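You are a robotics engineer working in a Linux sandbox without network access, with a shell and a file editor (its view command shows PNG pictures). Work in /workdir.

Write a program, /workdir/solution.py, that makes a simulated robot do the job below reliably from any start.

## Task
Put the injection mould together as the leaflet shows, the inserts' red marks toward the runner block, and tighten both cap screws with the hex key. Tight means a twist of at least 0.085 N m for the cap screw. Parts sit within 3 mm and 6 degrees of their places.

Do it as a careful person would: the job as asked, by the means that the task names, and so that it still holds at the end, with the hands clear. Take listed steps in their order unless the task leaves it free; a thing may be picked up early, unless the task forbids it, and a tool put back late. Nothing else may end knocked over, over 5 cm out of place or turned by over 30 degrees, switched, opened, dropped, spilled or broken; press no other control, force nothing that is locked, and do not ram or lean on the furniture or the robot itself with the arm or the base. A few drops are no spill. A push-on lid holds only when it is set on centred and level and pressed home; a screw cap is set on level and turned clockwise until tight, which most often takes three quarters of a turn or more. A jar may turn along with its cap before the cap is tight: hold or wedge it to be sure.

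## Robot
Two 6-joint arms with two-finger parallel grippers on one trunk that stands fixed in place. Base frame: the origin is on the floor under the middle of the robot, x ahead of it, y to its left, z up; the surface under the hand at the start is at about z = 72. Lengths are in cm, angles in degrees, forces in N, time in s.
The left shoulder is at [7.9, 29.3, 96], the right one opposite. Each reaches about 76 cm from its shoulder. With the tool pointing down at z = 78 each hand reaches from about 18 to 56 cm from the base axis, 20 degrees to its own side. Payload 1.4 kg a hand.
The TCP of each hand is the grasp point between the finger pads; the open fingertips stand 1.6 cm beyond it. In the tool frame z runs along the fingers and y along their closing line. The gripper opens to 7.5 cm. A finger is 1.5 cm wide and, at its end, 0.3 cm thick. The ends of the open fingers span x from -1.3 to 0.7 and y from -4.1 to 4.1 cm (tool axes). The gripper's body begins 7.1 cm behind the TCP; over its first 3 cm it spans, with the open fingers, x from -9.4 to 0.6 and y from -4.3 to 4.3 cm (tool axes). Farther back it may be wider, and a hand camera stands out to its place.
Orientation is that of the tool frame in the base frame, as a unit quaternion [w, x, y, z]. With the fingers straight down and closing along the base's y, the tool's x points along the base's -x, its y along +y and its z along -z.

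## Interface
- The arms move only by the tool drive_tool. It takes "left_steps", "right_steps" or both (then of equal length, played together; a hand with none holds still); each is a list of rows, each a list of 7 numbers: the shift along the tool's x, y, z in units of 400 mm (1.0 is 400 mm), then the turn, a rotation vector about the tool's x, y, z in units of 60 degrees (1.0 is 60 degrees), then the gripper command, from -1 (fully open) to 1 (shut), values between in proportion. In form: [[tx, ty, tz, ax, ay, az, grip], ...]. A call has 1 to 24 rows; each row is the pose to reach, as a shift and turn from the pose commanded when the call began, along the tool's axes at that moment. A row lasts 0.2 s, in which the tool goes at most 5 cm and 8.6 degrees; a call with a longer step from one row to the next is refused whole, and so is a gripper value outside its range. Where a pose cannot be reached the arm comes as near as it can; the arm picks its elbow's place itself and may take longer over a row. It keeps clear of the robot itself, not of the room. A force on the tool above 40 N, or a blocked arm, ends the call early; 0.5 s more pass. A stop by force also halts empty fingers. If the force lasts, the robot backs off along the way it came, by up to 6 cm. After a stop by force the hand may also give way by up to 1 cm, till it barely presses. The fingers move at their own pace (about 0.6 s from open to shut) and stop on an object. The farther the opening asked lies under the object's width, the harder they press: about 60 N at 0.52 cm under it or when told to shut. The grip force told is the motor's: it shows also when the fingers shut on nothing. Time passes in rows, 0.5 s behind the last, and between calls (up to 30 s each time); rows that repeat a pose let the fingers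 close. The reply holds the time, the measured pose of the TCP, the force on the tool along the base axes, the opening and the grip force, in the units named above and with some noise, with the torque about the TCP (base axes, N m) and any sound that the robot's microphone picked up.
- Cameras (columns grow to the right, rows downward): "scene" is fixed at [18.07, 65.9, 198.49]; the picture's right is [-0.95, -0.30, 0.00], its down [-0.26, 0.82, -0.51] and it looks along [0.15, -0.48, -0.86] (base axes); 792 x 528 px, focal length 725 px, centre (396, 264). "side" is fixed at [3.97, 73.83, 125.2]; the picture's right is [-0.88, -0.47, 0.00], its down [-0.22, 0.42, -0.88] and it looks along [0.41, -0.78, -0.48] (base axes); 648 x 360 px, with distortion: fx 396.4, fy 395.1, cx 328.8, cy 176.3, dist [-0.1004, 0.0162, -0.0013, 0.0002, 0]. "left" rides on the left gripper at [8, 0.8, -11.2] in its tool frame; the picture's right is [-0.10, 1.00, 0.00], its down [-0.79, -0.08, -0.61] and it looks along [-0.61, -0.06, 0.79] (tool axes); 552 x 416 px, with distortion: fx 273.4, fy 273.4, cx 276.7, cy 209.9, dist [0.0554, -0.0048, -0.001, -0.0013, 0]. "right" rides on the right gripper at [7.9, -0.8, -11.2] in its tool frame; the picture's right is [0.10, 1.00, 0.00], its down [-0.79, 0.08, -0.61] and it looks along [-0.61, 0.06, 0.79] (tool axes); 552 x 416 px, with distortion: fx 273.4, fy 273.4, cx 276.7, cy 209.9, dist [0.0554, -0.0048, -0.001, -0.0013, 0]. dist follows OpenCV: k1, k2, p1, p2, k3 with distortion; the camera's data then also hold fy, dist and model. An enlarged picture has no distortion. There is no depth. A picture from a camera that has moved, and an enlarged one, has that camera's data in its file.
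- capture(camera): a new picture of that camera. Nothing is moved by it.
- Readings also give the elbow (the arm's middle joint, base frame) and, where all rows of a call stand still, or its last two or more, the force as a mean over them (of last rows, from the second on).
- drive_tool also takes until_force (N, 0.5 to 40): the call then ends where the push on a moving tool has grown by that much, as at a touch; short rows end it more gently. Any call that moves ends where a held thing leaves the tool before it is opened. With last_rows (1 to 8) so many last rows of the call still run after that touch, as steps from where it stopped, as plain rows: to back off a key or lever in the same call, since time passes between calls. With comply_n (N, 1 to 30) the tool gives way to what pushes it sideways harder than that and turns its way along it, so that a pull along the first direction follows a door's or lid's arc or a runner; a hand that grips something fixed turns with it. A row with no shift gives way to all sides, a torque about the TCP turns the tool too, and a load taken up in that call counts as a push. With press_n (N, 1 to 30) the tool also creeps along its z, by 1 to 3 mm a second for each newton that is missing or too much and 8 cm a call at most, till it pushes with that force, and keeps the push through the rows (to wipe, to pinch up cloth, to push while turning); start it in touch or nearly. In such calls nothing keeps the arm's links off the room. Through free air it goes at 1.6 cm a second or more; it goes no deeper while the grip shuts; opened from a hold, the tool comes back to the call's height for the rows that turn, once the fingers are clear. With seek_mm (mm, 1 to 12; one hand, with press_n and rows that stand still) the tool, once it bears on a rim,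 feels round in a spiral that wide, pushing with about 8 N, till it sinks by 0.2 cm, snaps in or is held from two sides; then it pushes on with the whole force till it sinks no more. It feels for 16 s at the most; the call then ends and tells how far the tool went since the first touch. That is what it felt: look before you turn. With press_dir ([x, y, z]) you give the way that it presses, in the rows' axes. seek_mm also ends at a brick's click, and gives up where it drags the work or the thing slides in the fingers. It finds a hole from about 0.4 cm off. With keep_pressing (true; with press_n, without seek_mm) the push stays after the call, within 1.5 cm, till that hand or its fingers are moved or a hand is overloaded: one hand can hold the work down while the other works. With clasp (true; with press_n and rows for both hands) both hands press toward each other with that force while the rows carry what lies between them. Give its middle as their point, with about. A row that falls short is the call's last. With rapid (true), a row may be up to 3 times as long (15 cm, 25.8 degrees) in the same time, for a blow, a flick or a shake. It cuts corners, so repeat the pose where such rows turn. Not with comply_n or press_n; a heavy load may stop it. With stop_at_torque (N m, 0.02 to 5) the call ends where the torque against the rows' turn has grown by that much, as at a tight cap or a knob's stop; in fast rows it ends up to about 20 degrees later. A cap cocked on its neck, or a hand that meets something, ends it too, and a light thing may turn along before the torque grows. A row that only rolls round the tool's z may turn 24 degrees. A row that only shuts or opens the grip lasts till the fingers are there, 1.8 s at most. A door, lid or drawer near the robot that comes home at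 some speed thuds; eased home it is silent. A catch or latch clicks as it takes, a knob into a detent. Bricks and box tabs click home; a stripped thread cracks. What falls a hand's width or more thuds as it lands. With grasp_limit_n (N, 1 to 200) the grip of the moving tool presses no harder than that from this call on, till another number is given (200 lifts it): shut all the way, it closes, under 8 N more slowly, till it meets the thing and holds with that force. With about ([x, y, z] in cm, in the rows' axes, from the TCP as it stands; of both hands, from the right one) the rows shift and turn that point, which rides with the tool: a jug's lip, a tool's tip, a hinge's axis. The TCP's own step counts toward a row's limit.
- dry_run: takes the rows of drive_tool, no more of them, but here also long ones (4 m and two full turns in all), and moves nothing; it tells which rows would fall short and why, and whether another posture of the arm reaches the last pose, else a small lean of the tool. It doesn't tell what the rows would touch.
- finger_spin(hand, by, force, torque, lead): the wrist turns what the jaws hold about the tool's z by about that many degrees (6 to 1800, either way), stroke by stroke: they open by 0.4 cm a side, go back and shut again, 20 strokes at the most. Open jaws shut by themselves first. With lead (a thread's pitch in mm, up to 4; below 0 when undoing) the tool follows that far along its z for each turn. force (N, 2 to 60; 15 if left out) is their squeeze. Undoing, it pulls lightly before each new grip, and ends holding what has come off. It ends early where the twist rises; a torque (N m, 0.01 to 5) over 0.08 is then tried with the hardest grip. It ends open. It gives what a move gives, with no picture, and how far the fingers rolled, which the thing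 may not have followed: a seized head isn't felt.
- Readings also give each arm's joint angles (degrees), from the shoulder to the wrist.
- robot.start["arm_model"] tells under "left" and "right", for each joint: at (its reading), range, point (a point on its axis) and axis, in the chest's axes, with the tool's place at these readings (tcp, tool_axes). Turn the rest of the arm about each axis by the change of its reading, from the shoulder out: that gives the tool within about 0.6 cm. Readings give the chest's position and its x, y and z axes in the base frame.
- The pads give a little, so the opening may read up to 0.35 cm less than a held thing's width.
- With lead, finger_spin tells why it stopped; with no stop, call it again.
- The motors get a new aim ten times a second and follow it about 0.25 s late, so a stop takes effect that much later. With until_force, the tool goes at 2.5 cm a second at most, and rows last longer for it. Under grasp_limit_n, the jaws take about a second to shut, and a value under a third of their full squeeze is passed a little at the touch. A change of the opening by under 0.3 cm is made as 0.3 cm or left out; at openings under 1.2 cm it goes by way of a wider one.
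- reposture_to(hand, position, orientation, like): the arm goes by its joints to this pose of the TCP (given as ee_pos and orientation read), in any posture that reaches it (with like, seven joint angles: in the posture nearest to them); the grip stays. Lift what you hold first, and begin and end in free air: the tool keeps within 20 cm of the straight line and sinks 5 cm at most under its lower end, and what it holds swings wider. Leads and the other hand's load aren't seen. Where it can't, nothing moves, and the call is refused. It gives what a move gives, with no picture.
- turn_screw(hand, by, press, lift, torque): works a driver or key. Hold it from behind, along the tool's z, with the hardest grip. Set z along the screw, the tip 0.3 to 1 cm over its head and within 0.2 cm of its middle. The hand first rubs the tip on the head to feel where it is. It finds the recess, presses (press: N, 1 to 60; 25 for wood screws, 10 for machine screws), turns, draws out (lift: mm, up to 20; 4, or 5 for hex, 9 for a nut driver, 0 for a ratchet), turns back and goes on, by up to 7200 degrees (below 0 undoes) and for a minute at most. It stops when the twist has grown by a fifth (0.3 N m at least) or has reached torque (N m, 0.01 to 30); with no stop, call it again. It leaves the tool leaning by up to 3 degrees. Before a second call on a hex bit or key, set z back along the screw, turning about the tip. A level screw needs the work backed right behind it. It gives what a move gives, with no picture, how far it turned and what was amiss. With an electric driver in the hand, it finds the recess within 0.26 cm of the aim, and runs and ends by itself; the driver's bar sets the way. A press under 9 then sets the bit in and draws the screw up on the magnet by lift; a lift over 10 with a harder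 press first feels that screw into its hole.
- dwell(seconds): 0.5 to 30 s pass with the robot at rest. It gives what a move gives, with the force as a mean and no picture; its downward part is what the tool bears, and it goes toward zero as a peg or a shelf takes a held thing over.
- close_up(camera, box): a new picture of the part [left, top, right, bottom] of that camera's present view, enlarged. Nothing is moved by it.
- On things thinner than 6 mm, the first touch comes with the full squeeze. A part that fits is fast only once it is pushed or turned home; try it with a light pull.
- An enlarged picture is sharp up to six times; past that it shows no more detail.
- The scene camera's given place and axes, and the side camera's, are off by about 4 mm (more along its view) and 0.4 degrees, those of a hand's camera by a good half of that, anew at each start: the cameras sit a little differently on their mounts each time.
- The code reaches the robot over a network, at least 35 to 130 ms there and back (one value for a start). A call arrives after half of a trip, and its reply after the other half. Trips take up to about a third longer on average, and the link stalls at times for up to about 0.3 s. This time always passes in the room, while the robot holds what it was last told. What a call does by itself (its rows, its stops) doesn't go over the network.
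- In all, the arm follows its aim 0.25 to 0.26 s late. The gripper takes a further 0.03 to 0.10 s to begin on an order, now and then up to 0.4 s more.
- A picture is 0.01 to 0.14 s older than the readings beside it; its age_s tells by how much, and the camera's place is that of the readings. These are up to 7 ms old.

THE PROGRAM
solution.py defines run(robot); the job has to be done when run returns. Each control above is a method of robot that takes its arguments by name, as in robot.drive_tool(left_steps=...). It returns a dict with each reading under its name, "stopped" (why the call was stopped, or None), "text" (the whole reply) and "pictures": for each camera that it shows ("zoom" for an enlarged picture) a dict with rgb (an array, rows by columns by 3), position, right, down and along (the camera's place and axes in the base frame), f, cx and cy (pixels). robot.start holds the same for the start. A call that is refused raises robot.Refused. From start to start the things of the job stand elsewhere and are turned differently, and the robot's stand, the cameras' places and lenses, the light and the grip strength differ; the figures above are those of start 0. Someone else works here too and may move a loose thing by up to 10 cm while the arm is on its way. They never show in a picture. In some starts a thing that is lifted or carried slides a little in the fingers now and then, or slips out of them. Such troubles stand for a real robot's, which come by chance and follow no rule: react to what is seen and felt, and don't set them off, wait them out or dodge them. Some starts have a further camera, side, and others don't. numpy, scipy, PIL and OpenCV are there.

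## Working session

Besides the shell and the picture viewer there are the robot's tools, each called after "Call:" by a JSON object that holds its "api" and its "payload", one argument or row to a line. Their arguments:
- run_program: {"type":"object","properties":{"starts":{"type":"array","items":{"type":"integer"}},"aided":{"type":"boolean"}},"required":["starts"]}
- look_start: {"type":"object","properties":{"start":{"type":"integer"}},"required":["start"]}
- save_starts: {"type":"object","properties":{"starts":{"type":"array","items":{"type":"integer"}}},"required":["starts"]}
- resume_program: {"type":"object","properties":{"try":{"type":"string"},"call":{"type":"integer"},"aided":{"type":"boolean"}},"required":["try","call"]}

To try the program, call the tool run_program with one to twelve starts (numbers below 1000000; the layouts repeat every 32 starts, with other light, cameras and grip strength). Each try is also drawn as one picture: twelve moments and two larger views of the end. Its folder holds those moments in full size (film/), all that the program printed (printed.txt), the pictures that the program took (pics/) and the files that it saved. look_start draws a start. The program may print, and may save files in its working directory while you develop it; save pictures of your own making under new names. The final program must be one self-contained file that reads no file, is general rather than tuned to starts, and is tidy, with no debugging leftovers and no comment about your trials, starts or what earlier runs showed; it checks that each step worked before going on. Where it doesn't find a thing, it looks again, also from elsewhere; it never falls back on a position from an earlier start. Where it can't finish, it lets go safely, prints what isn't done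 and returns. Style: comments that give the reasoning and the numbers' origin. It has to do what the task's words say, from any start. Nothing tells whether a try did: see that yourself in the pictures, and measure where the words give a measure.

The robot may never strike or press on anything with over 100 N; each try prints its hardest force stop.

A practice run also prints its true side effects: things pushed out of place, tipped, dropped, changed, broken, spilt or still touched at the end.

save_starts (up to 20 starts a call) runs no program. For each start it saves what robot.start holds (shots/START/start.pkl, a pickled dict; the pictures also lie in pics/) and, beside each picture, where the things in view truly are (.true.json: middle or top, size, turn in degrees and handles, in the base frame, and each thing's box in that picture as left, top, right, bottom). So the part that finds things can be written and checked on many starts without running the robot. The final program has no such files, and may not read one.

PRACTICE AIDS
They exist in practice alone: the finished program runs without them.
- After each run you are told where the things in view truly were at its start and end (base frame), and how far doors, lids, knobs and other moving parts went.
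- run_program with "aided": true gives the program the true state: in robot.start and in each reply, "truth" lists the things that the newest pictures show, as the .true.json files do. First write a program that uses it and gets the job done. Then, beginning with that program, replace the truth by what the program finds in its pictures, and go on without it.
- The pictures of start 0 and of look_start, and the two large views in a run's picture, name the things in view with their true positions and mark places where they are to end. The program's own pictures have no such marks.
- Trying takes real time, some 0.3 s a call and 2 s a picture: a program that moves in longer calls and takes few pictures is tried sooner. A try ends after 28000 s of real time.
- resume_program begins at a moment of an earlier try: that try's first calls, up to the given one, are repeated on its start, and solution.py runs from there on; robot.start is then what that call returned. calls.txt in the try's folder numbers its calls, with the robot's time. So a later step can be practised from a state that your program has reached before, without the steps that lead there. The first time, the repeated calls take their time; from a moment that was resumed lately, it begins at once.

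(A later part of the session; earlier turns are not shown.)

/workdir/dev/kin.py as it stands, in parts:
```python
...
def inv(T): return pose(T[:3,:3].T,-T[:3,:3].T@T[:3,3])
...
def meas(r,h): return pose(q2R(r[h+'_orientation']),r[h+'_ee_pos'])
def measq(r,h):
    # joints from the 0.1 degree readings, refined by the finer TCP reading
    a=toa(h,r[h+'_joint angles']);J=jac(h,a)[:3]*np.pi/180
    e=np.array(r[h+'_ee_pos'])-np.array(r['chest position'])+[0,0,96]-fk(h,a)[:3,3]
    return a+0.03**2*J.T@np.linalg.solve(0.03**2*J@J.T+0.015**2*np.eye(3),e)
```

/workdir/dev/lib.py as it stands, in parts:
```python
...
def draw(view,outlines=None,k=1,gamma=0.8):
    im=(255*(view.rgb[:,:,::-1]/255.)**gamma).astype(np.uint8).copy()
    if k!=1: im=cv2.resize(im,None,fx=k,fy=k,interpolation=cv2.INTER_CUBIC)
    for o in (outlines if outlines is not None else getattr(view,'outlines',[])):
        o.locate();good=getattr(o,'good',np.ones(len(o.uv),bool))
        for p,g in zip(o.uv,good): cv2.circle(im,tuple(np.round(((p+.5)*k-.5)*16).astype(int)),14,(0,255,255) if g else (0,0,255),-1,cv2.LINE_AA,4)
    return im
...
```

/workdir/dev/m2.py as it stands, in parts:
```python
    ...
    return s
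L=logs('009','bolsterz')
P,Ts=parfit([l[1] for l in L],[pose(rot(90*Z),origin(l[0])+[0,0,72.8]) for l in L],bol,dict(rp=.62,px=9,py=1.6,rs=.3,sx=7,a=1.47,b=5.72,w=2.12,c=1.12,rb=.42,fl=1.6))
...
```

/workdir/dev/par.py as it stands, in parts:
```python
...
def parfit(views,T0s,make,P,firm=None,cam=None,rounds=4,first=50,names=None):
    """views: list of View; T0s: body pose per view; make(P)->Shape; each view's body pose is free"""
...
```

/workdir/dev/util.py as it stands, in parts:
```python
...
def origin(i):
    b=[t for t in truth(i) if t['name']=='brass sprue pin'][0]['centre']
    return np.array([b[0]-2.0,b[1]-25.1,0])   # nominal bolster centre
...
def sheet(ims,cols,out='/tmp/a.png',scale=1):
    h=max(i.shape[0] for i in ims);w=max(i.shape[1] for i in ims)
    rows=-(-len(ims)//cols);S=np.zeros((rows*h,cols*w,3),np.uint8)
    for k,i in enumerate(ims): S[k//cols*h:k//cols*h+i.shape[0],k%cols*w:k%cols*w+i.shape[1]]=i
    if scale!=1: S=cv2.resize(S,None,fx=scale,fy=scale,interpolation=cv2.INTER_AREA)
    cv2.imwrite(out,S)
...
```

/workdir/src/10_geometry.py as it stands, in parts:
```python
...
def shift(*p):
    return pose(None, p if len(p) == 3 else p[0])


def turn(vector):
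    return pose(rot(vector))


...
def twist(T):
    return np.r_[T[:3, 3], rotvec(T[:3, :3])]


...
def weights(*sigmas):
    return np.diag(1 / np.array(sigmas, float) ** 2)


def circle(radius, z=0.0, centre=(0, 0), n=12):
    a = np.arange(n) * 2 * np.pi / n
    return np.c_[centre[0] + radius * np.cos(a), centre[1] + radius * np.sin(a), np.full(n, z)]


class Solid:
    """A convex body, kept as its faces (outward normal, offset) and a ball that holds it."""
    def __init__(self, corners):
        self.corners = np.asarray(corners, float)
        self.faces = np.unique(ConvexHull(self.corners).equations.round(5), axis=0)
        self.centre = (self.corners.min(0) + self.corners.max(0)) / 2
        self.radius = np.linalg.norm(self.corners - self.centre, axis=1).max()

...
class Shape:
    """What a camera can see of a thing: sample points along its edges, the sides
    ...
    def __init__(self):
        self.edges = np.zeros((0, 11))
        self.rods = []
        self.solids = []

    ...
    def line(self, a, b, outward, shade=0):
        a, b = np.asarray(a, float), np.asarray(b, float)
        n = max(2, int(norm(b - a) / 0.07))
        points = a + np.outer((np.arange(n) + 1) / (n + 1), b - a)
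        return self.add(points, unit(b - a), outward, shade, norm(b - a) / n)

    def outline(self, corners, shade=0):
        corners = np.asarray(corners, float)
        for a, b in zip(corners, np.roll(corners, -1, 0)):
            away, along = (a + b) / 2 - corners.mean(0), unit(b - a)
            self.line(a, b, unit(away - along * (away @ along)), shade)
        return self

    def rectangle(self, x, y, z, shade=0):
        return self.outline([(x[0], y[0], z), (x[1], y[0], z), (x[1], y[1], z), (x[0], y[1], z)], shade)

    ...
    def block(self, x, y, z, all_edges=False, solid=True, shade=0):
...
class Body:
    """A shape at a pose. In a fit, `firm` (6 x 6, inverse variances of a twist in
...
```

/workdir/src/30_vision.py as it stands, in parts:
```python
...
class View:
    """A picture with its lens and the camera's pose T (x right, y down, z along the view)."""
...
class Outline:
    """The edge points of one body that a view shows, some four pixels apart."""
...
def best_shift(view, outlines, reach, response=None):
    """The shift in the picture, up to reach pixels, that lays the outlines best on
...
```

View /tmp/a.png

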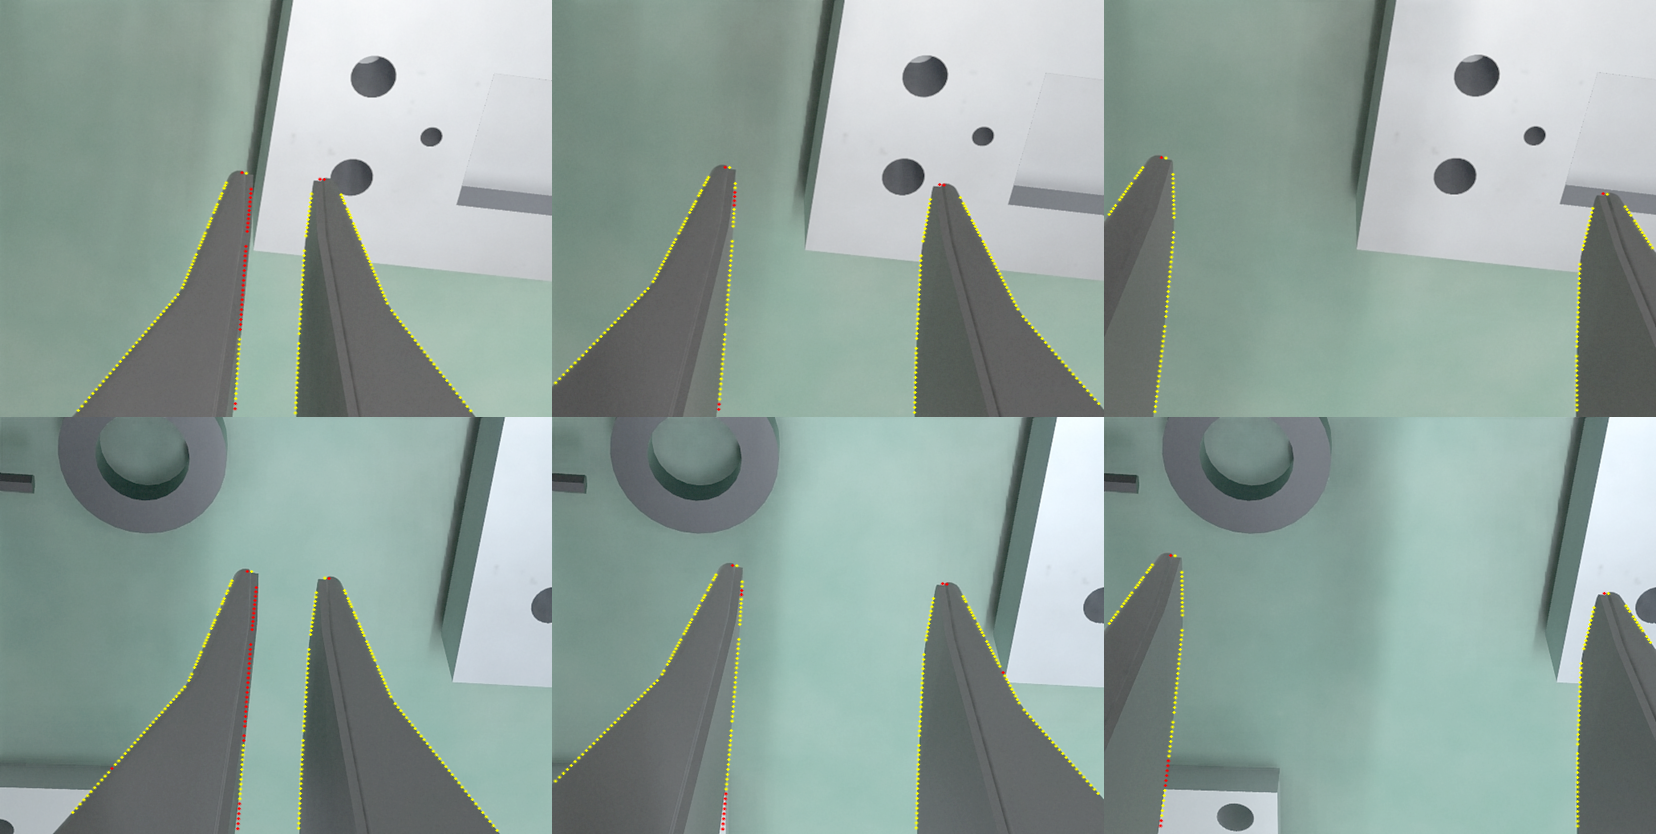

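```bash
cd /workdir && cat > src/20_shapes.py <<'E'
# ---------------------------------------------------------------- the things
# The station's frame has its origin on the mat under the middle of the bolster, y along
# the bolster (to the robot's left) and z up. Sizes were measured in enlarged pictures.
# A part's own frame has its origin in the middle of the face that goes down in the mould.

TABLE = -0.8                 # the mat is this thick
MAT_X, MAT_Y = (-16.2, 16.2), (-43.0, 43.0)
BOLSTER_TOP, POCKET_FLOOR, INSERT_TOP, PLATE_TOP = 2.8, 1.6, 4.0, 5.4
PILLAR_HOLES = [(x, y) for x in (1.6, -1.6) for y in (-9.0, 9.0)]
CORE_HOLES = [(x, y) for x in (0.85, -0.85) for y in (-4.3, 4.3)]
SCREW_HOLES = [(0.0, -7.0), (0.0, 7.0)]
PIN_RACK_HOLES = [(2.0, 25.1 + 3.6 * k) for k in range(5)]
PILLAR_RACK_HOLES = [(9.5, 25.5 + 4.5 * k) for k in range(4)]
SCREW_RACK_HOLES = [(-7.5, -22.2), (-7.5, -26.0)]
PIN_RACK_TOP, PILLAR_RACK_TOP, SCREW_RACK_TOP = 1.4, 2.2, 2.6
HOLE_FLOOR = 0.4             # of the holes in the racks and in the bolster


def span(half, middle=0.0):
    return middle - half, middle + half


def mat_shape():
    shape = Shape().block(MAT_X, MAT_Y, (TABLE, 0), shade=1)
    shape.solids.append(box(span(60), span(90), (TABLE - 5, TABLE)))
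    return shape


def racks_shape():
    shape = Shape()
    for x, y, top in [((0.7, 3.3), (23.3, 41.3), PIN_RACK_TOP), ((8.0, 11.0), (23.5, 41.0), PILLAR_RACK_TOP),
                      ((-9.1, -5.9), (-32.7, -20.4), SCREW_RACK_TOP),
                      ((-1.7, 3.5), (-34.5, -32.5), 1.4), ((-1.7, 0.7), (-27.0, -26.0), 1.4)]:
        shape.block(x, y, (0, top), all_edges=True, shade=-1)
    for centre in PIN_RACK_HOLES:
        shape.rim(0.43, PIN_RACK_TOP, centre)
    for centre in SCREW_RACK_HOLES:
        shape.rim(0.35, SCREW_RACK_TOP, centre)
    return shape


def bolster_shape():
    shape = Shape().block(span(4.5), span(11.5), (0, BOLSTER_TOP), all_edges=True, solid=False)
    for centre in PILLAR_HOLES:
        shape.rim(0.615, BOLSTER_TOP, centre)
    for centre in SCREW_HOLES:
        shape.rim(0.3, BOLSTER_TOP, centre)
    for y in (span(2.14, -3.6), span(1.14), span(2.14, 3.6)):
        shape.rectangle(span(2.14), y, BOLSTER_TOP)
    shape.rim(0.415, POCKET_FLOOR)
    # The floor, and the walls round and between the pockets.
    shape.solids += [box(span(4.5), span(11.5), (0, POCKET_FLOOR))]
    for side in (-1, 1):
        for x, y in [((2.14 * side, 4.5 * side), span(11.5)), (span(2.14), (5.74 * side, 11.5 * side)),
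                     (span(2.14), (1.14 * side, 1.46 * side))]:
            shape.solids.append(box(x, y, (POCKET_FLOOR, BOLSTER_TOP)))
    return shape


def pin_shape(radius, length, chamfer, shade):
    shape = Shape().rod(radius, (0, 0, chamfer), (0, 0, length - chamfer), shade)
    for z, inward in ((0, chamfer), (length, -chamfer)):
        shape.rim(radius - chamfer, z, shade=0).rim(radius, z + inward, shade=0)
    return shape


def insert_shape():
    """The red marks lie on the side toward -x."""
    shape = Shape().block(span(2.1), span(2.1), (0, 2.4), all_edges=True)
    for side in (-1, 1):
        shape.rim(0.42, 2.2, (0.7, 0.85 * side), shade=0)
        shape.rectangle((-2.07, -1.72), (0.4 * side, 1.6 * side), 2.4)
    shape.solids = [box(span(2.1), span(2.1), (0, 2.2)), box((-2.1, -1.7), span(2.1), (0, 2.4))]
    return shape


def runner_shape():
    shape = Shape().block(span(1.1), span(2.1), (0, 2.4), all_edges=True)
    return shape.rim(0.48, 2.4).rim(0.48, 0)


def plate_shape():
    shape = Shape().block(span(2.8), span(10.5), (0, 1.4), all_edges=True)
    for radius, centres in ((0.65, PILLAR_HOLES), (0.475, CORE_HOLES), (0.335, SCREW_HOLES), (0.615, [(0, 0)])):
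        for centre in centres:
            shape.rim(radius, 1.4, centre, shade=0)
    return shape


def screw_shape():
    shape = Shape().rod(0.28, (0, 0, 0.1), (0, 0, 3.1), 1).rod(0.5, (0, 0, 3.1), (0, 0, 3.66), 1)
    return shape.rim(0.22, 0).rim(0.5, 3.1).rim(0.47, 3.7)


def bush_shape():
    shape = Shape().rod(0.6, (0, 0, 0.1), (0, 0, 1.4)).rod(1.3, (0, 0, 1.4), (0, 0, 2.65))
    for radius, z in ((0.5, 0), (1.3, 1.4), (1.3, 2.65), (1.13, 2.8), (0.67, 2.8)):
        shape.rim(radius, z, shade=0)
    return shape


def ring_shape():
    shape = Shape().rod(2.4, (0, 0, 0), (0, 0, 1.1), 1, solid=False)
    shape.rim(2.4, 0).rim(2.4, 1.1).rim(1.33, 0, shade=-1).rim(1.33, 1.1, shade=0)
    inner, outer = circle(1.36), circle(2.4)
    for k in range(12):
        wedge = np.r_[inner[[k - 1, k]], outer[[k - 1, k]]]
        shape.solids.append(Solid(np.r_[wedge, wedge + 1.1 * Z]))
    return shape


KEY_LENGTH, KEY_ARM = 9.35, 3.4      # to the middle of the bend, from either end


def key_shape():
    """The long arm stands on the origin; the short one points along +x."""
    shape = Shape().rod(0.27, (0, 0, 0), (0, 0, KEY_LENGTH - 0.7), 1)
    shape.rod(0.27, (0.7, 0, KEY_LENGTH), (KEY_ARM, 0, KEY_LENGTH), 1).rim(0.27, 0)
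    section = circle(0.27, n=6)[:, [2, 1, 0]] + (KEY_ARM, 0, KEY_LENGTH)
    shape.outline(section, 1).solids.append(box((-0.2, 0.7), span(0.25), (KEY_LENGTH - 0.7, KEY_LENGTH + 0.2)))
    return shape


# One finger in the tool's axes: (x, z) round its face, and its thickness there.
FINGER_TIP = [(0.6, 1.6, 0.3), (-0.5, 1.6, 0.3), (-1.4, 0.7, 0.45), (-2.66, -1.13, 0.77), (0.6, -1.13, 0.77)]
FINGER_ROOT = [(0.6, -1.13, 0.77), (-2.66, -1.13, 0.77), (-5.1, -3.5, 1.75), (-7, -4.5, 2.2), (0.6, -6.1, 2.9), (-7, -6.1, 2.4)]


def hand_shape(opening):
    """The fingers at an opening, and the gripper's body as far as the hand's camera sees it."""
    shape = Shape()
    for side in (-1, 1):
        def point(x, z, thickness=0.0):
            return x, side * (opening / 2 + thickness), z
        for piece in (FINGER_TIP, FINGER_ROOT):
            shape.solids.append(Solid([point(*p) for p in piece] + [point(*p[:2]) for p in piece]))
        outer = [point(0.58, 1.4, 0.33), point(0.6, -1.13, 0.77), point(0.6, -3.5, 1.75)]
        inner = [point(0.4, 1.61), point(-0.5, 1.61), point(-1.39, 0.7), point(-3.05, -1.7)]
        for points, outward in ((outer, side * Y), (inner, -side * Y)):
            for a, b in zip(points, points[1:]):
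                shape.line(a, b, outward, 1)
        shape.line(point(0.58, 1.6, 0.03), point(0.58, 1.6, 0.2), Z, 1)
    shape.solids += [box((-9.4, 0.9), span(5.5), (-10, -5.3))]
    return shape
E
cat > dev/c1.py <<'E'
from par import *
import kin
out={};ims=[]
mat,racks,bol=mat_shape(),racks_shape(),bolster_shape()
st=Shape();st.edges=np.r_[mat.edges,racks.edges,bol.edges];st.solids=mat.solids+racks.solids+bol.solids
Outline.__init__.__defaults__=(900,)
for s in (10,20):
  log=pickle.load(open(f'/workdir/runs/009_start{s}/log.pkl','rb'));S=shift(origin(s)+[0,0,72.8]);last={}
  for l in log:
    if l[0].endswith('z') or l[1]=='scene' or l[0].startswith('fing'): continue
    h=l[1];v=View(l[2]);T0=v.T;tool=kin.meas(l[3],h);v.hiders=[Body(hand_shape(l[3][h+'_opening']),inv(T0)@tool,margin=.5)]
    b=Body(st,S);best=None
    for D in [last.get(h,np.eye(4))]+[turn(a*Z) for a in (-3,0,3)]:
        v.T=T0@D
        d,sc=best_shift(v,[Outline(v,b,[])],40);v.T=v.T@turn(np.array([d[1],-d[0],0])/v.f[0]/RAD)
        info=fit(v,[b],weights(1,1,1,3,3,3),reach=12);info=fit(v,[b],weights(1,1,1,3,3,3),reach=6)
        if best is None or b.match>best[0]: best=(b.match,v.T,info,draw(v),b.seen)
    m,T,info,im,n=best;last[h]=inv(T0)@T;ims.append(im)
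    print(s,h,l[0],'%.2f'%m,n,twist(inv(T0)@T),np.sqrt(np.diag(np.linalg.inv(info+1e-3*np.eye(6)))),kin.measq(l[3],h).round())
    out.setdefault((s,h),[]).append((kin.measq(l[3],h),T,info,m,inv(tool)@T0))
pickle.dump(out,open('/tmp/cal.pkl','wb'))
sheet(ims[0:40:4][:9],3)
E
./p dev/c1.py
```

```text
10 right bolster 0.83 603 [-0.65  0.19  0.2   0.72  1.81 -1.59] [0.05 0.07 0.03 0.17 0.09 0.05] [ 26.  46.  66.  69.   1. -27.]
10 right bolster 0.84 648 [-1.1   0.23  0.39  1.61  2.03 -1.6 ] [0.04 0.04 0.02 0.09 0.09 0.03] [ 32.  26. 103.  36. -10. -30.]
10 right bolster 0.93 432 [-1.55  0.2   0.55  0.94  3.29 -0.22] [0.03 0.07 0.03 0.16 0.06 0.07] [30. 46. 64. 69. -1. 29.]
10 right bolster 0.87 589 [-0.18  0.6   0.45  1.86  0.7  -2.74] [0.03 0.05 0.02 0.13 0.06 0.05] [ 24.  44.  73.  66.  -1. -73.]
10 right bolster 0.88 487 [-1.4  -0.9   0.35 -0.81  3.42  0.28] [0.03 0.05 0.02 0.12 0.06 0.06] [26. 40. 78. 61.  9. 73.]
10 right key 0.82 445 [-0.41  0.14  0.09  0.08  2.46 -1.19] [0.03 0.05 0.02 0.15 0.05 0.05] [-10.  39.  84.  56.   1.  11.]
10 right key 0.87 573 [-0.33  0.26  0.12  1.17  2.16 -1.11] [0.02 0.03 0.01 0.08 0.05 0.04] [-12.  21. 118.  23.   3.  11.]
10 right key 0.86 346 [-0.25  0.2   0.03  1.39  0.94 -2.47] [0.02 0.04 0.03 0.1  0.06 0.09] [ -6.  24. 111.  35. -17. -62.]
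10 right key 0.81 477 [-1.12 -0.08  0.6  -0.86  2.39 -0.67] [0.03 0.03 0.01 0.08 0.07 0.07] [-21.  34.  96.  54.  24. 101.]
10 right bush 0.85 489 [-0.47 -0.03  0.12  0.01  2.37 -0.83] [0.04 0.05 0.02 0.14 0.08 0.05] [-16.  30. 102.  50.   1.  17.]
10 right bush 0.86 551 [-0.16  0.19  0.13  0.78  2.1  -0.87] [0.04 0.03 0.02 0.07 0.09 0.04] [-22.   5. 138.  16.   8.  19.]
10 right plate 0.91 199 [-0.21  0.53  0.53  2.09  2.08 -0.89] [0.06 0.04 0.03 0.12 0.15 0.09] [-23.  37.  91.  27.   9.  21.]
10 right bush 0.94 319 [-1.    0.51  0.22  0.67  2.6  -0.67] [0.05 0.08 0.03 0.21 0.11 0.08] [-18.  21. 114.  44.   9.  87.]
10 right plate 0.66 373 [-0.43 -0.52  1.4  -1.6   2.48 -1.09] [0.09 0.1  0.04 0.23 0.15 0.09] [-21.  70.  26.  83.   9.  90.]
10 right ring 0.88 553 [-0.66  0.28 -0.04  1.2   2.07 -1.15] [0.03 0.05 0.01 0.12 0.05 0.03] [  7.  19. 123.  30.  -0.  -6.]
10 right screw 0.83 409 [-0.94  0.19  0.01  0.94  1.97 -1.53] [0.06 0.08 0.02 0.21 0.11 0.06] [ 28.  24. 114.  35.  -4. -27.]
10 right screw 0.88 434 [-1.13  0.25 -0.16  1.26  2.45 -0.44] [0.03 0.05 0.02 0.13 0.07 0.07] [ 28.  24. 112.  35.   4.  30.]
10 left cavity insert 0.87 198 [ 0.93  0.24  0.16  0.42 -3.93 -1.96] [0.1  0.21 0.09 0.43 0.26 0.14] [-30.  33. 102.  57.  -0.   0.]
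10 left cavity insert 0.86 266 [ 0.4  -0.45  0.41 -1.49 -3.08 -1.09] [0.07 0.1  0.07 0.17 0.16 0.15] [-27.   4. 141.  20. -10. -31.]
10 left runner block 0.79 434 [ 0.82 -0.39  0.09 -1.06 -3.43 -1.43] [0.03 0.03 0.02 0.08 0.05 0.07] [-26.  30. 104.  29. -10. -32.]
10 left core pin 0.89 119 [ 0.65 -0.43  0.15 -3.37 -4.08 -1.47] [1.65 7.32 9.65 7.59 5.49 3.11] [  1.  29. 113.  47.   4. -32.]
10 left core pin 0.70 188 [ 0.78 -0.3   0.98 -4.48 -3.01 -0.43] [0.21 0.21 0.21 0.39 0.43 0.16] [ 20.   9. 136.  33. -19. -79.]
10 left brass sprue pin 0.78 477 [ 0.76 -0.48  0.15 -2.01 -3.13 -1.46] [0.02 0.04 0.02 0.09 0.05 0.08] [-16.  30. 101.  36. -15. -43.]
10 left guide pillar 0.69 476 [ 0.57 -0.5   0.77 -2.74 -2.52 -0.93] [0.06 0.08 0.05 0.22 0.11 0.16] [  4.  43.  76.  51. -17. -62.]
20 right bolster 0.86 589 [-0.63  0.92 -0.14  2.93 -0.12  1.46] [0.04 0.07 0.02 0.16 0.08 0.04] [ 31.  53.  52.  76.   1. -32.]
20 right bolster 0.75 608 [-1.    0.68  0.14  3.42 -0.04  0.87] [0.05 0.05 0.02 0.12 0.09 0.04] [ 38.  32.  93.  41. -11. -36.]
20 right bolster 0.94 435 [-1.49  0.1  -0.07  1.68  2.62  3.76] [0.03 0.07 0.03 0.15 0.05 0.06] [35. 55. 47. 76. -1. 24.]
20 right bolster 0.87 558 [ 0.32  1.88  0.6   4.49 -2.76 -1.12] [0.03 0.06 0.02 0.15 0.06 0.06] [ 30.  50.  62.  70.  -1. -79.]
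20 right bolster 0.90 442 [-0.75 -1.33 -0.2  -1.68  2.56  4.39] [0.03 0.05 0.02 0.12 0.08 0.06] [32. 46. 68. 64.  8. 67.]
20 right key 0.86 463 [-0.33  0.67 -0.16  1.74  1.19  2.41] [0.02 0.05 0.01 0.14 0.04 0.04] [-3. 41. 86. 55.  1.  4.]
20 right key 0.79 577 [-0.24  0.6  -0.04  2.28  0.96  2.17] [0.02 0.03 0.01 0.1  0.05 0.04] [ -4.  20. 120.  22.   1.   4.]
20 right key 0.82 384 [ 0.37  1.09  0.11  3.19 -1.8  -0.42] [0.03 0.06 0.04 0.12 0.08 0.13] [  2.  25. 110.  38. -18. -71.]
20 right key 0.80 477 [-0.46  0.01 -0.12 -1.61  0.35  2.77] [0.03 0.03 0.02 0.08 0.07 0.08] [-13.  30. 102.  48.  24.  93.]
20 right bush 0.86 501 [-0.54  1.22 -0.12  2.99  1.58  3.08] [0.05 0.06 0.02 0.16 0.09 0.06] [ -8.  28. 105.  49.   1.   9.]
20 right bush 0.86 506 [-0.05  0.55  0.01  1.96  0.9   2.34] [0.04 0.04 0.02 0.1  0.09 0.05] [-11.   2. 141.  14.   3.  10.]
20 right plate 0.75 135 [-1.52  1.46 -0.38 -2.98  4.45  4.36] [ 8.28  8.98  4.43 19.7  13.68  2.3 ] [-7. 37. 91. 26.  3.  7.]
20 right bush 0.87 320 [-0.61  0.49 -0.02 -0.05  1.63  2.83] [0.06 0.09 0.03 0.23 0.13 0.1 ] [ -9.  18. 117.  42.   8.  78.]
20 right plate 0.50 347 [-0.01 -1.12  0.9  -0.37  4.35  4.39] [0.09 0.09 0.08 0.28 0.2  0.19] [-7. 69. 27. 80.  8. 77.]
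20 right ring 0.89 624 [-0.5   0.66 -0.12  2.31  0.71  2.28] [0.02 0.03 0.01 0.09 0.04 0.03] [  6.  31. 106.  36.   0.  -6.]
20 right screw 0.90 507 [-0.52  0.69 -0.14  2.56  0.5   1.99] [0.03 0.05 0.02 0.12 0.05 0.03] [ 15.  22. 118.  32.  -1. -14.]
20 right screw 0.86 350 [-0.83  0.15 -0.54  0.75  1.94  3.87] [0.04 0.05 0.02 0.13 0.08 0.09] [ 15.  20. 118.  34.   6.  44.]
20 left cavity insert 0.88 312 [-1.42 -0.32  0.04 -1.68  4.41 -5.21] [0.06 0.08 0.02 0.17 0.09 0.05] [-14.  37.  94.  59.   2. -15.]
20 left cavity insert 0.77 404 [-1.43  0.09 -0.22 -0.34  4.76 -4.4 ] [0.05 0.06 0.02 0.12 0.09 0.11] [ -3.  13. 130.  28. -16. -55.]
20 left runner block 0.79 326 [-1.31 -0.22  0.13 -1.42  4.13 -5.38] [0.06 0.09 0.03 0.2  0.09 0.05] [-33.  40.  88.  60.  -1.   2.]
20 left runner block 0.88 234 [-1.34  0.39 -0.13 -0.03  4.45 -5.06] [0.08 0.08 0.06 0.17 0.19 0.08] [-31.  12. 131.  21.  -9. -27.]
20 left core pin 0.88 208 [-0.94 -0.6   0.66 -0.72  6.28 -5.01] [0.41 0.24 0.2  0.37 0.18 0.09] [-33.  29. 110.  50.  -2.   2.]
20 left core pin 0.87 229 [-1.27 -0.3   0.25 -1.11  4.98 -4.09] [0.11 0.18 0.14 0.29 0.27 0.22] [-30.  -0. 147.  18.  -9. -29.]
20 left brass sprue pin 0.80 690 [-1.29 -0.35  0.31 -1.7   4.43 -5.04] [0.04 0.07 0.02 0.19 0.08 0.04] [-16.  64.  41.  83.   1. -14.]
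20 left brass sprue pin 0.79 481 [-1.25  0.04 -0.18 -0.29  4.48 -4.73] [0.02 0.05 0.03 0.12 0.04 0.08] [ -9.  31. 102.  37. -14. -49.]
20 left guide pillar 0.68 461 [-0.55  0.15  0.23  1.31  3.55 -6.21] [0.06 0.08 0.04 0.18 0.09 0.13] [ 10.  45.  72.  54. -17. -68.]
```

View /tmp/a.png

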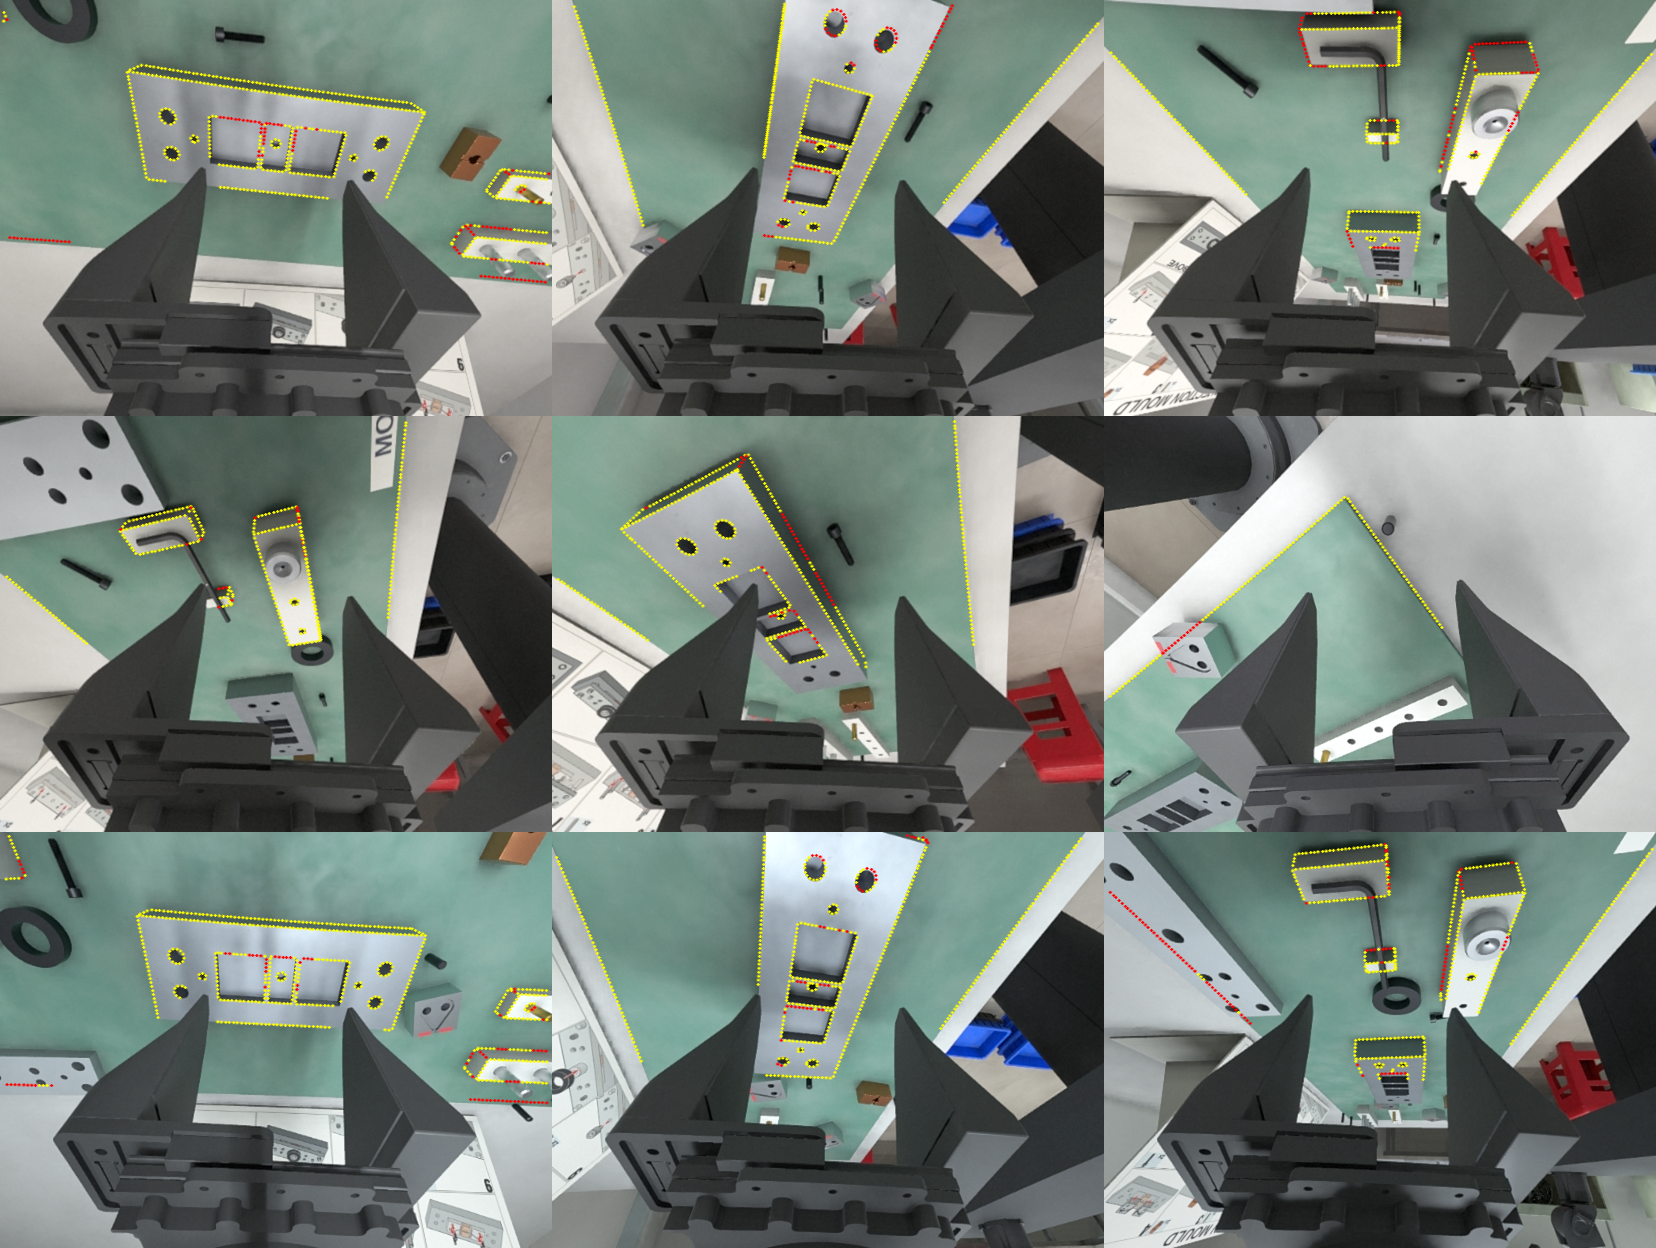

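```bash
cd /workdir && cat > dev/c2.py <<'E'
from par import *
import kin
cal=pickle.load(open('/tmp/cal.pkl','rb'))
def station(P):
    s=Shape().block((P['mx0'],P['mx1']),(P['my0'],P['my1']),(P['mz'],0),shade=1,solid=False)
    s.block(span(P['bw'],P['bx']),span(P['bl'],P['by']),(0,P['bh']),True)
    for c in PILLAR_HOLES: s.rim(.615,P['bh'],(c[0]+P['bx'],c[1]+P['by']))
    for c in SCREW_HOLES: s.rim(.3,P['bh'],(c[0]+P['bx'],c[1]+P['by']))
    for n in 'cprab': s.block((P[n+'x0'],P[n+'x1']),(P[n+'y0'],P[n+'y1']),(0,P[n+'z']),True,shade=-1)
    for k in range(1,5): s.rim(P['cr'],P['cz'],(P['chx'],P['chy']+3.6*k))
    for y in('ry_a','ry_b'): s.rim(P['rr'],P['rz'],(P['rhx'],P[y]))
    for k in range(4): s.rod(.6,(P['phx'],P['phy']+4.5*k,P['pz']),(P['phx'],P['phy']+4.5*k,5.88));s.rim(.48,6.0,(P['phx'],P['phy']+4.5*k),0)
    s.rod(.4,(2,25.1,1.4),(2,25.1,3.7))
    s.rod(1.3,(P['ux'],P['uy'],P['rz']),(P['ux'],P['uy'],P['uz']-.15)).rim(P['ur'],P['uz'],(P['ux'],P['uy']),0).rim(P['ui'],P['uz'],(P['ux'],P['uy']),0)
    s.rod(P['kr'],(P['kx'],P['ky0']+.8,P['kz']),(P['kx'],P['ky1'],P['kz']),1).rod(P['kr'],(P['kx']+.8,P['ky0'],P['kz']),(P['kx1'],P['ky0'],P['kz']),1)
    s.outline(circle(.27,n=6)[:,[0,2,1]]+(P['kx'],P['ky1'],P['kz']),1).outline(circle(.27,n=6)[:,[2,0,1]]+(P['kx1'],P['ky0'],P['kz']),1)
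    return s
P=dict(mx0=-16.2,mx1=16.7,my0=-43,my1=43,mz=-.8,bw=4.5,bl=11.5,bx=0,by=0,bh=2.8,cx0=.7,cx1=3.3,cy0=23.3,cy1=41.3,cz=1.4,px0=8,px1=11,py0=23.5,py1=41,pz=2.2,rx0=-9.1,rx1=-5.9,ry0=-32.7,ry1=-20.4,rz=2.6,
 ax0=-1.7,ax1=3.5,ay0=-34.5,ay1=-32.5,az=1.4,bx0=-1.7,bx1=.7,by0=-27,by1=-26,bz=1.4,cr=.43,chx=2,chy=25.1,rr=.35,rhx=-7.5,ry_a=-22.2,ry_b=-26,phx=9.5,phy=25.5,ux=-7.5,uy=-30.5,uz=4,ur=1.13,ui=.67,kr=.27,kx=-.7,ky0=-33.45,ky1=-24.1,kx1=2.7,kz=1.65)
Outline.__init__.__defaults__=(900,)
V=[];Ts=[]
for s in (10,20):
  log=pickle.load(open(f'/workdir/runs/009_start{s}/log.pkl','rb'));S=shift(origin(s)+[0,0,72.8]);k={'left':0,'right':0}
  for l in log:
    if l[1]=='scene' or l[0].startswith('fing'): continue
    h=l[1]
    if not l[0].endswith('z'): c=cal[s,h][k[h]];k[h]+=1
    elif l[0] not in('bolsterz','keyz','bushz','guide pillarz','brass sprue pinz'): continue
    if c[3]<.65: continue
    v=View(l[2],c[1]);v.hiders=[Body(hand_shape(l[3][h+'_opening']),inv(c[4]),margin=.5)];V.append(v);Ts.append(S)
print(len(V))
P,Ts=parfit(V,Ts,station,P,first=0,rounds=5,firm=weights(3,3,3,4,4,4),names=[n for n in P if n not in('mz','bx','by')])
pickle.dump(P,open('/tmp/P.pkl','wb'))
sheet([draw(V[i]) for i in (0,8,10,11,13,19,len(V)-1,len(V)-3,len(V)-4)],3)
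E
time ./p dev/c2.py
```

```text
78
{'mx0': '-16.041+-0.009', 'mx1': '16.868+-0.011', 'my0': '-43.007+-0.023', 'my1': '43.308+-0.016', 'bw': '4.505+-0.002', 'bl': '11.508+-0.004', 'bh': '2.810+-0.005', 'cx0': '0.688+-0.005', 'cx1': '3.292+-0.005', 'cy0': '23.298+-0.008', 'cy1': '41.309+-0.015', 'cz': '1.402+-0.007', 'px0': '7.999+-0.006', 'px1': '10.987+-0.008', 'py0': '23.512+-0.012', 'py1': '41.011+-0.014', 'pz': '2.168+-0.005', 'rx0': '-9.098+-0.007', 'rx1': '-5.892+-0.007', 'ry0': '-32.715+-0.016', 'ry1': '-20.361+-0.012', 'rz': '2.554+-0.004', 'ax0': '-1.645+-0.008', 'ax1': '3.553+-0.011', 'ay0': '-34.523+-0.017', 'ay1': '-32.531+-0.016', 'az': '1.309+-0.004', 'bx0': '-1.648+-0.008', 'bx1': '0.732+-0.009', 'by0': '-26.979+-0.014', 'by1': '-26.004+-0.014', 'bz': '1.311+-0.004', 'cr': '0.454+-0.002', 'chx': '1.991+-0.006', 'chy': '25.107+-0.009', 'rr': '0.353+-0.002', 'rhx': '-7.495+-0.007', 'ry_a': '-22.162+-0.014', 'ry_b': '-25.985+-0.014', 'phx': '9.514+-0.008', 'phy': '25.506+-0.010', 'ux': '-7.496+-0.007', 'uy': '-30.513+-0.015', 'uz': '3.986+-0.004', 'ur': '1.183+-0.001', 'ui': '0.676+-0.001', 'kr': '0.274+-0.001', 'kx': '-0.666+-0.008', 'ky0': '-33.494+-0.016', 'ky1': '-24.229+-0.014', 'kx1': '2.671+-0.013', 'kz': '1.604+-0.004'} [0.95, 1.0, 0.92, 0.98, 0.96, 1.0, 0.94, 0.96, 1.0, 1.0, 0.9, 0.94, 0.9, 0.93, 0.94, 0.93, 0.94, 0.96, 0.91, 0.96, 0.84, 0.89, 0.85, 0.93, 0.92, 0.68, 0.92, 0.91, 0.92, 0.87, 0.93, 0.88, 0.89, 0.76, 0.89, 0.98, 0.92, 0.92, 0.89, 1.0, 0.88, 0.98, 1.0, 0.99, 0.93, 0.83, 1.0, 1.0, 0.92, 0.93, 0.86, 0.88, 0.87, 0.91, 0.86, 0.93, 0.91, 0.96, 0.83, 0.89, 0.75, 0.88, 0.98, 0.88, 0.91, 0.9, 0.81, 0.85, 0.84, 0.91, 0.93, 0.92, 0.86, 0.97, 0.88, 0.98, 0.89, 0.85]
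real	5m39.004s
user	5m38.049s
sys	0m0.918s
```

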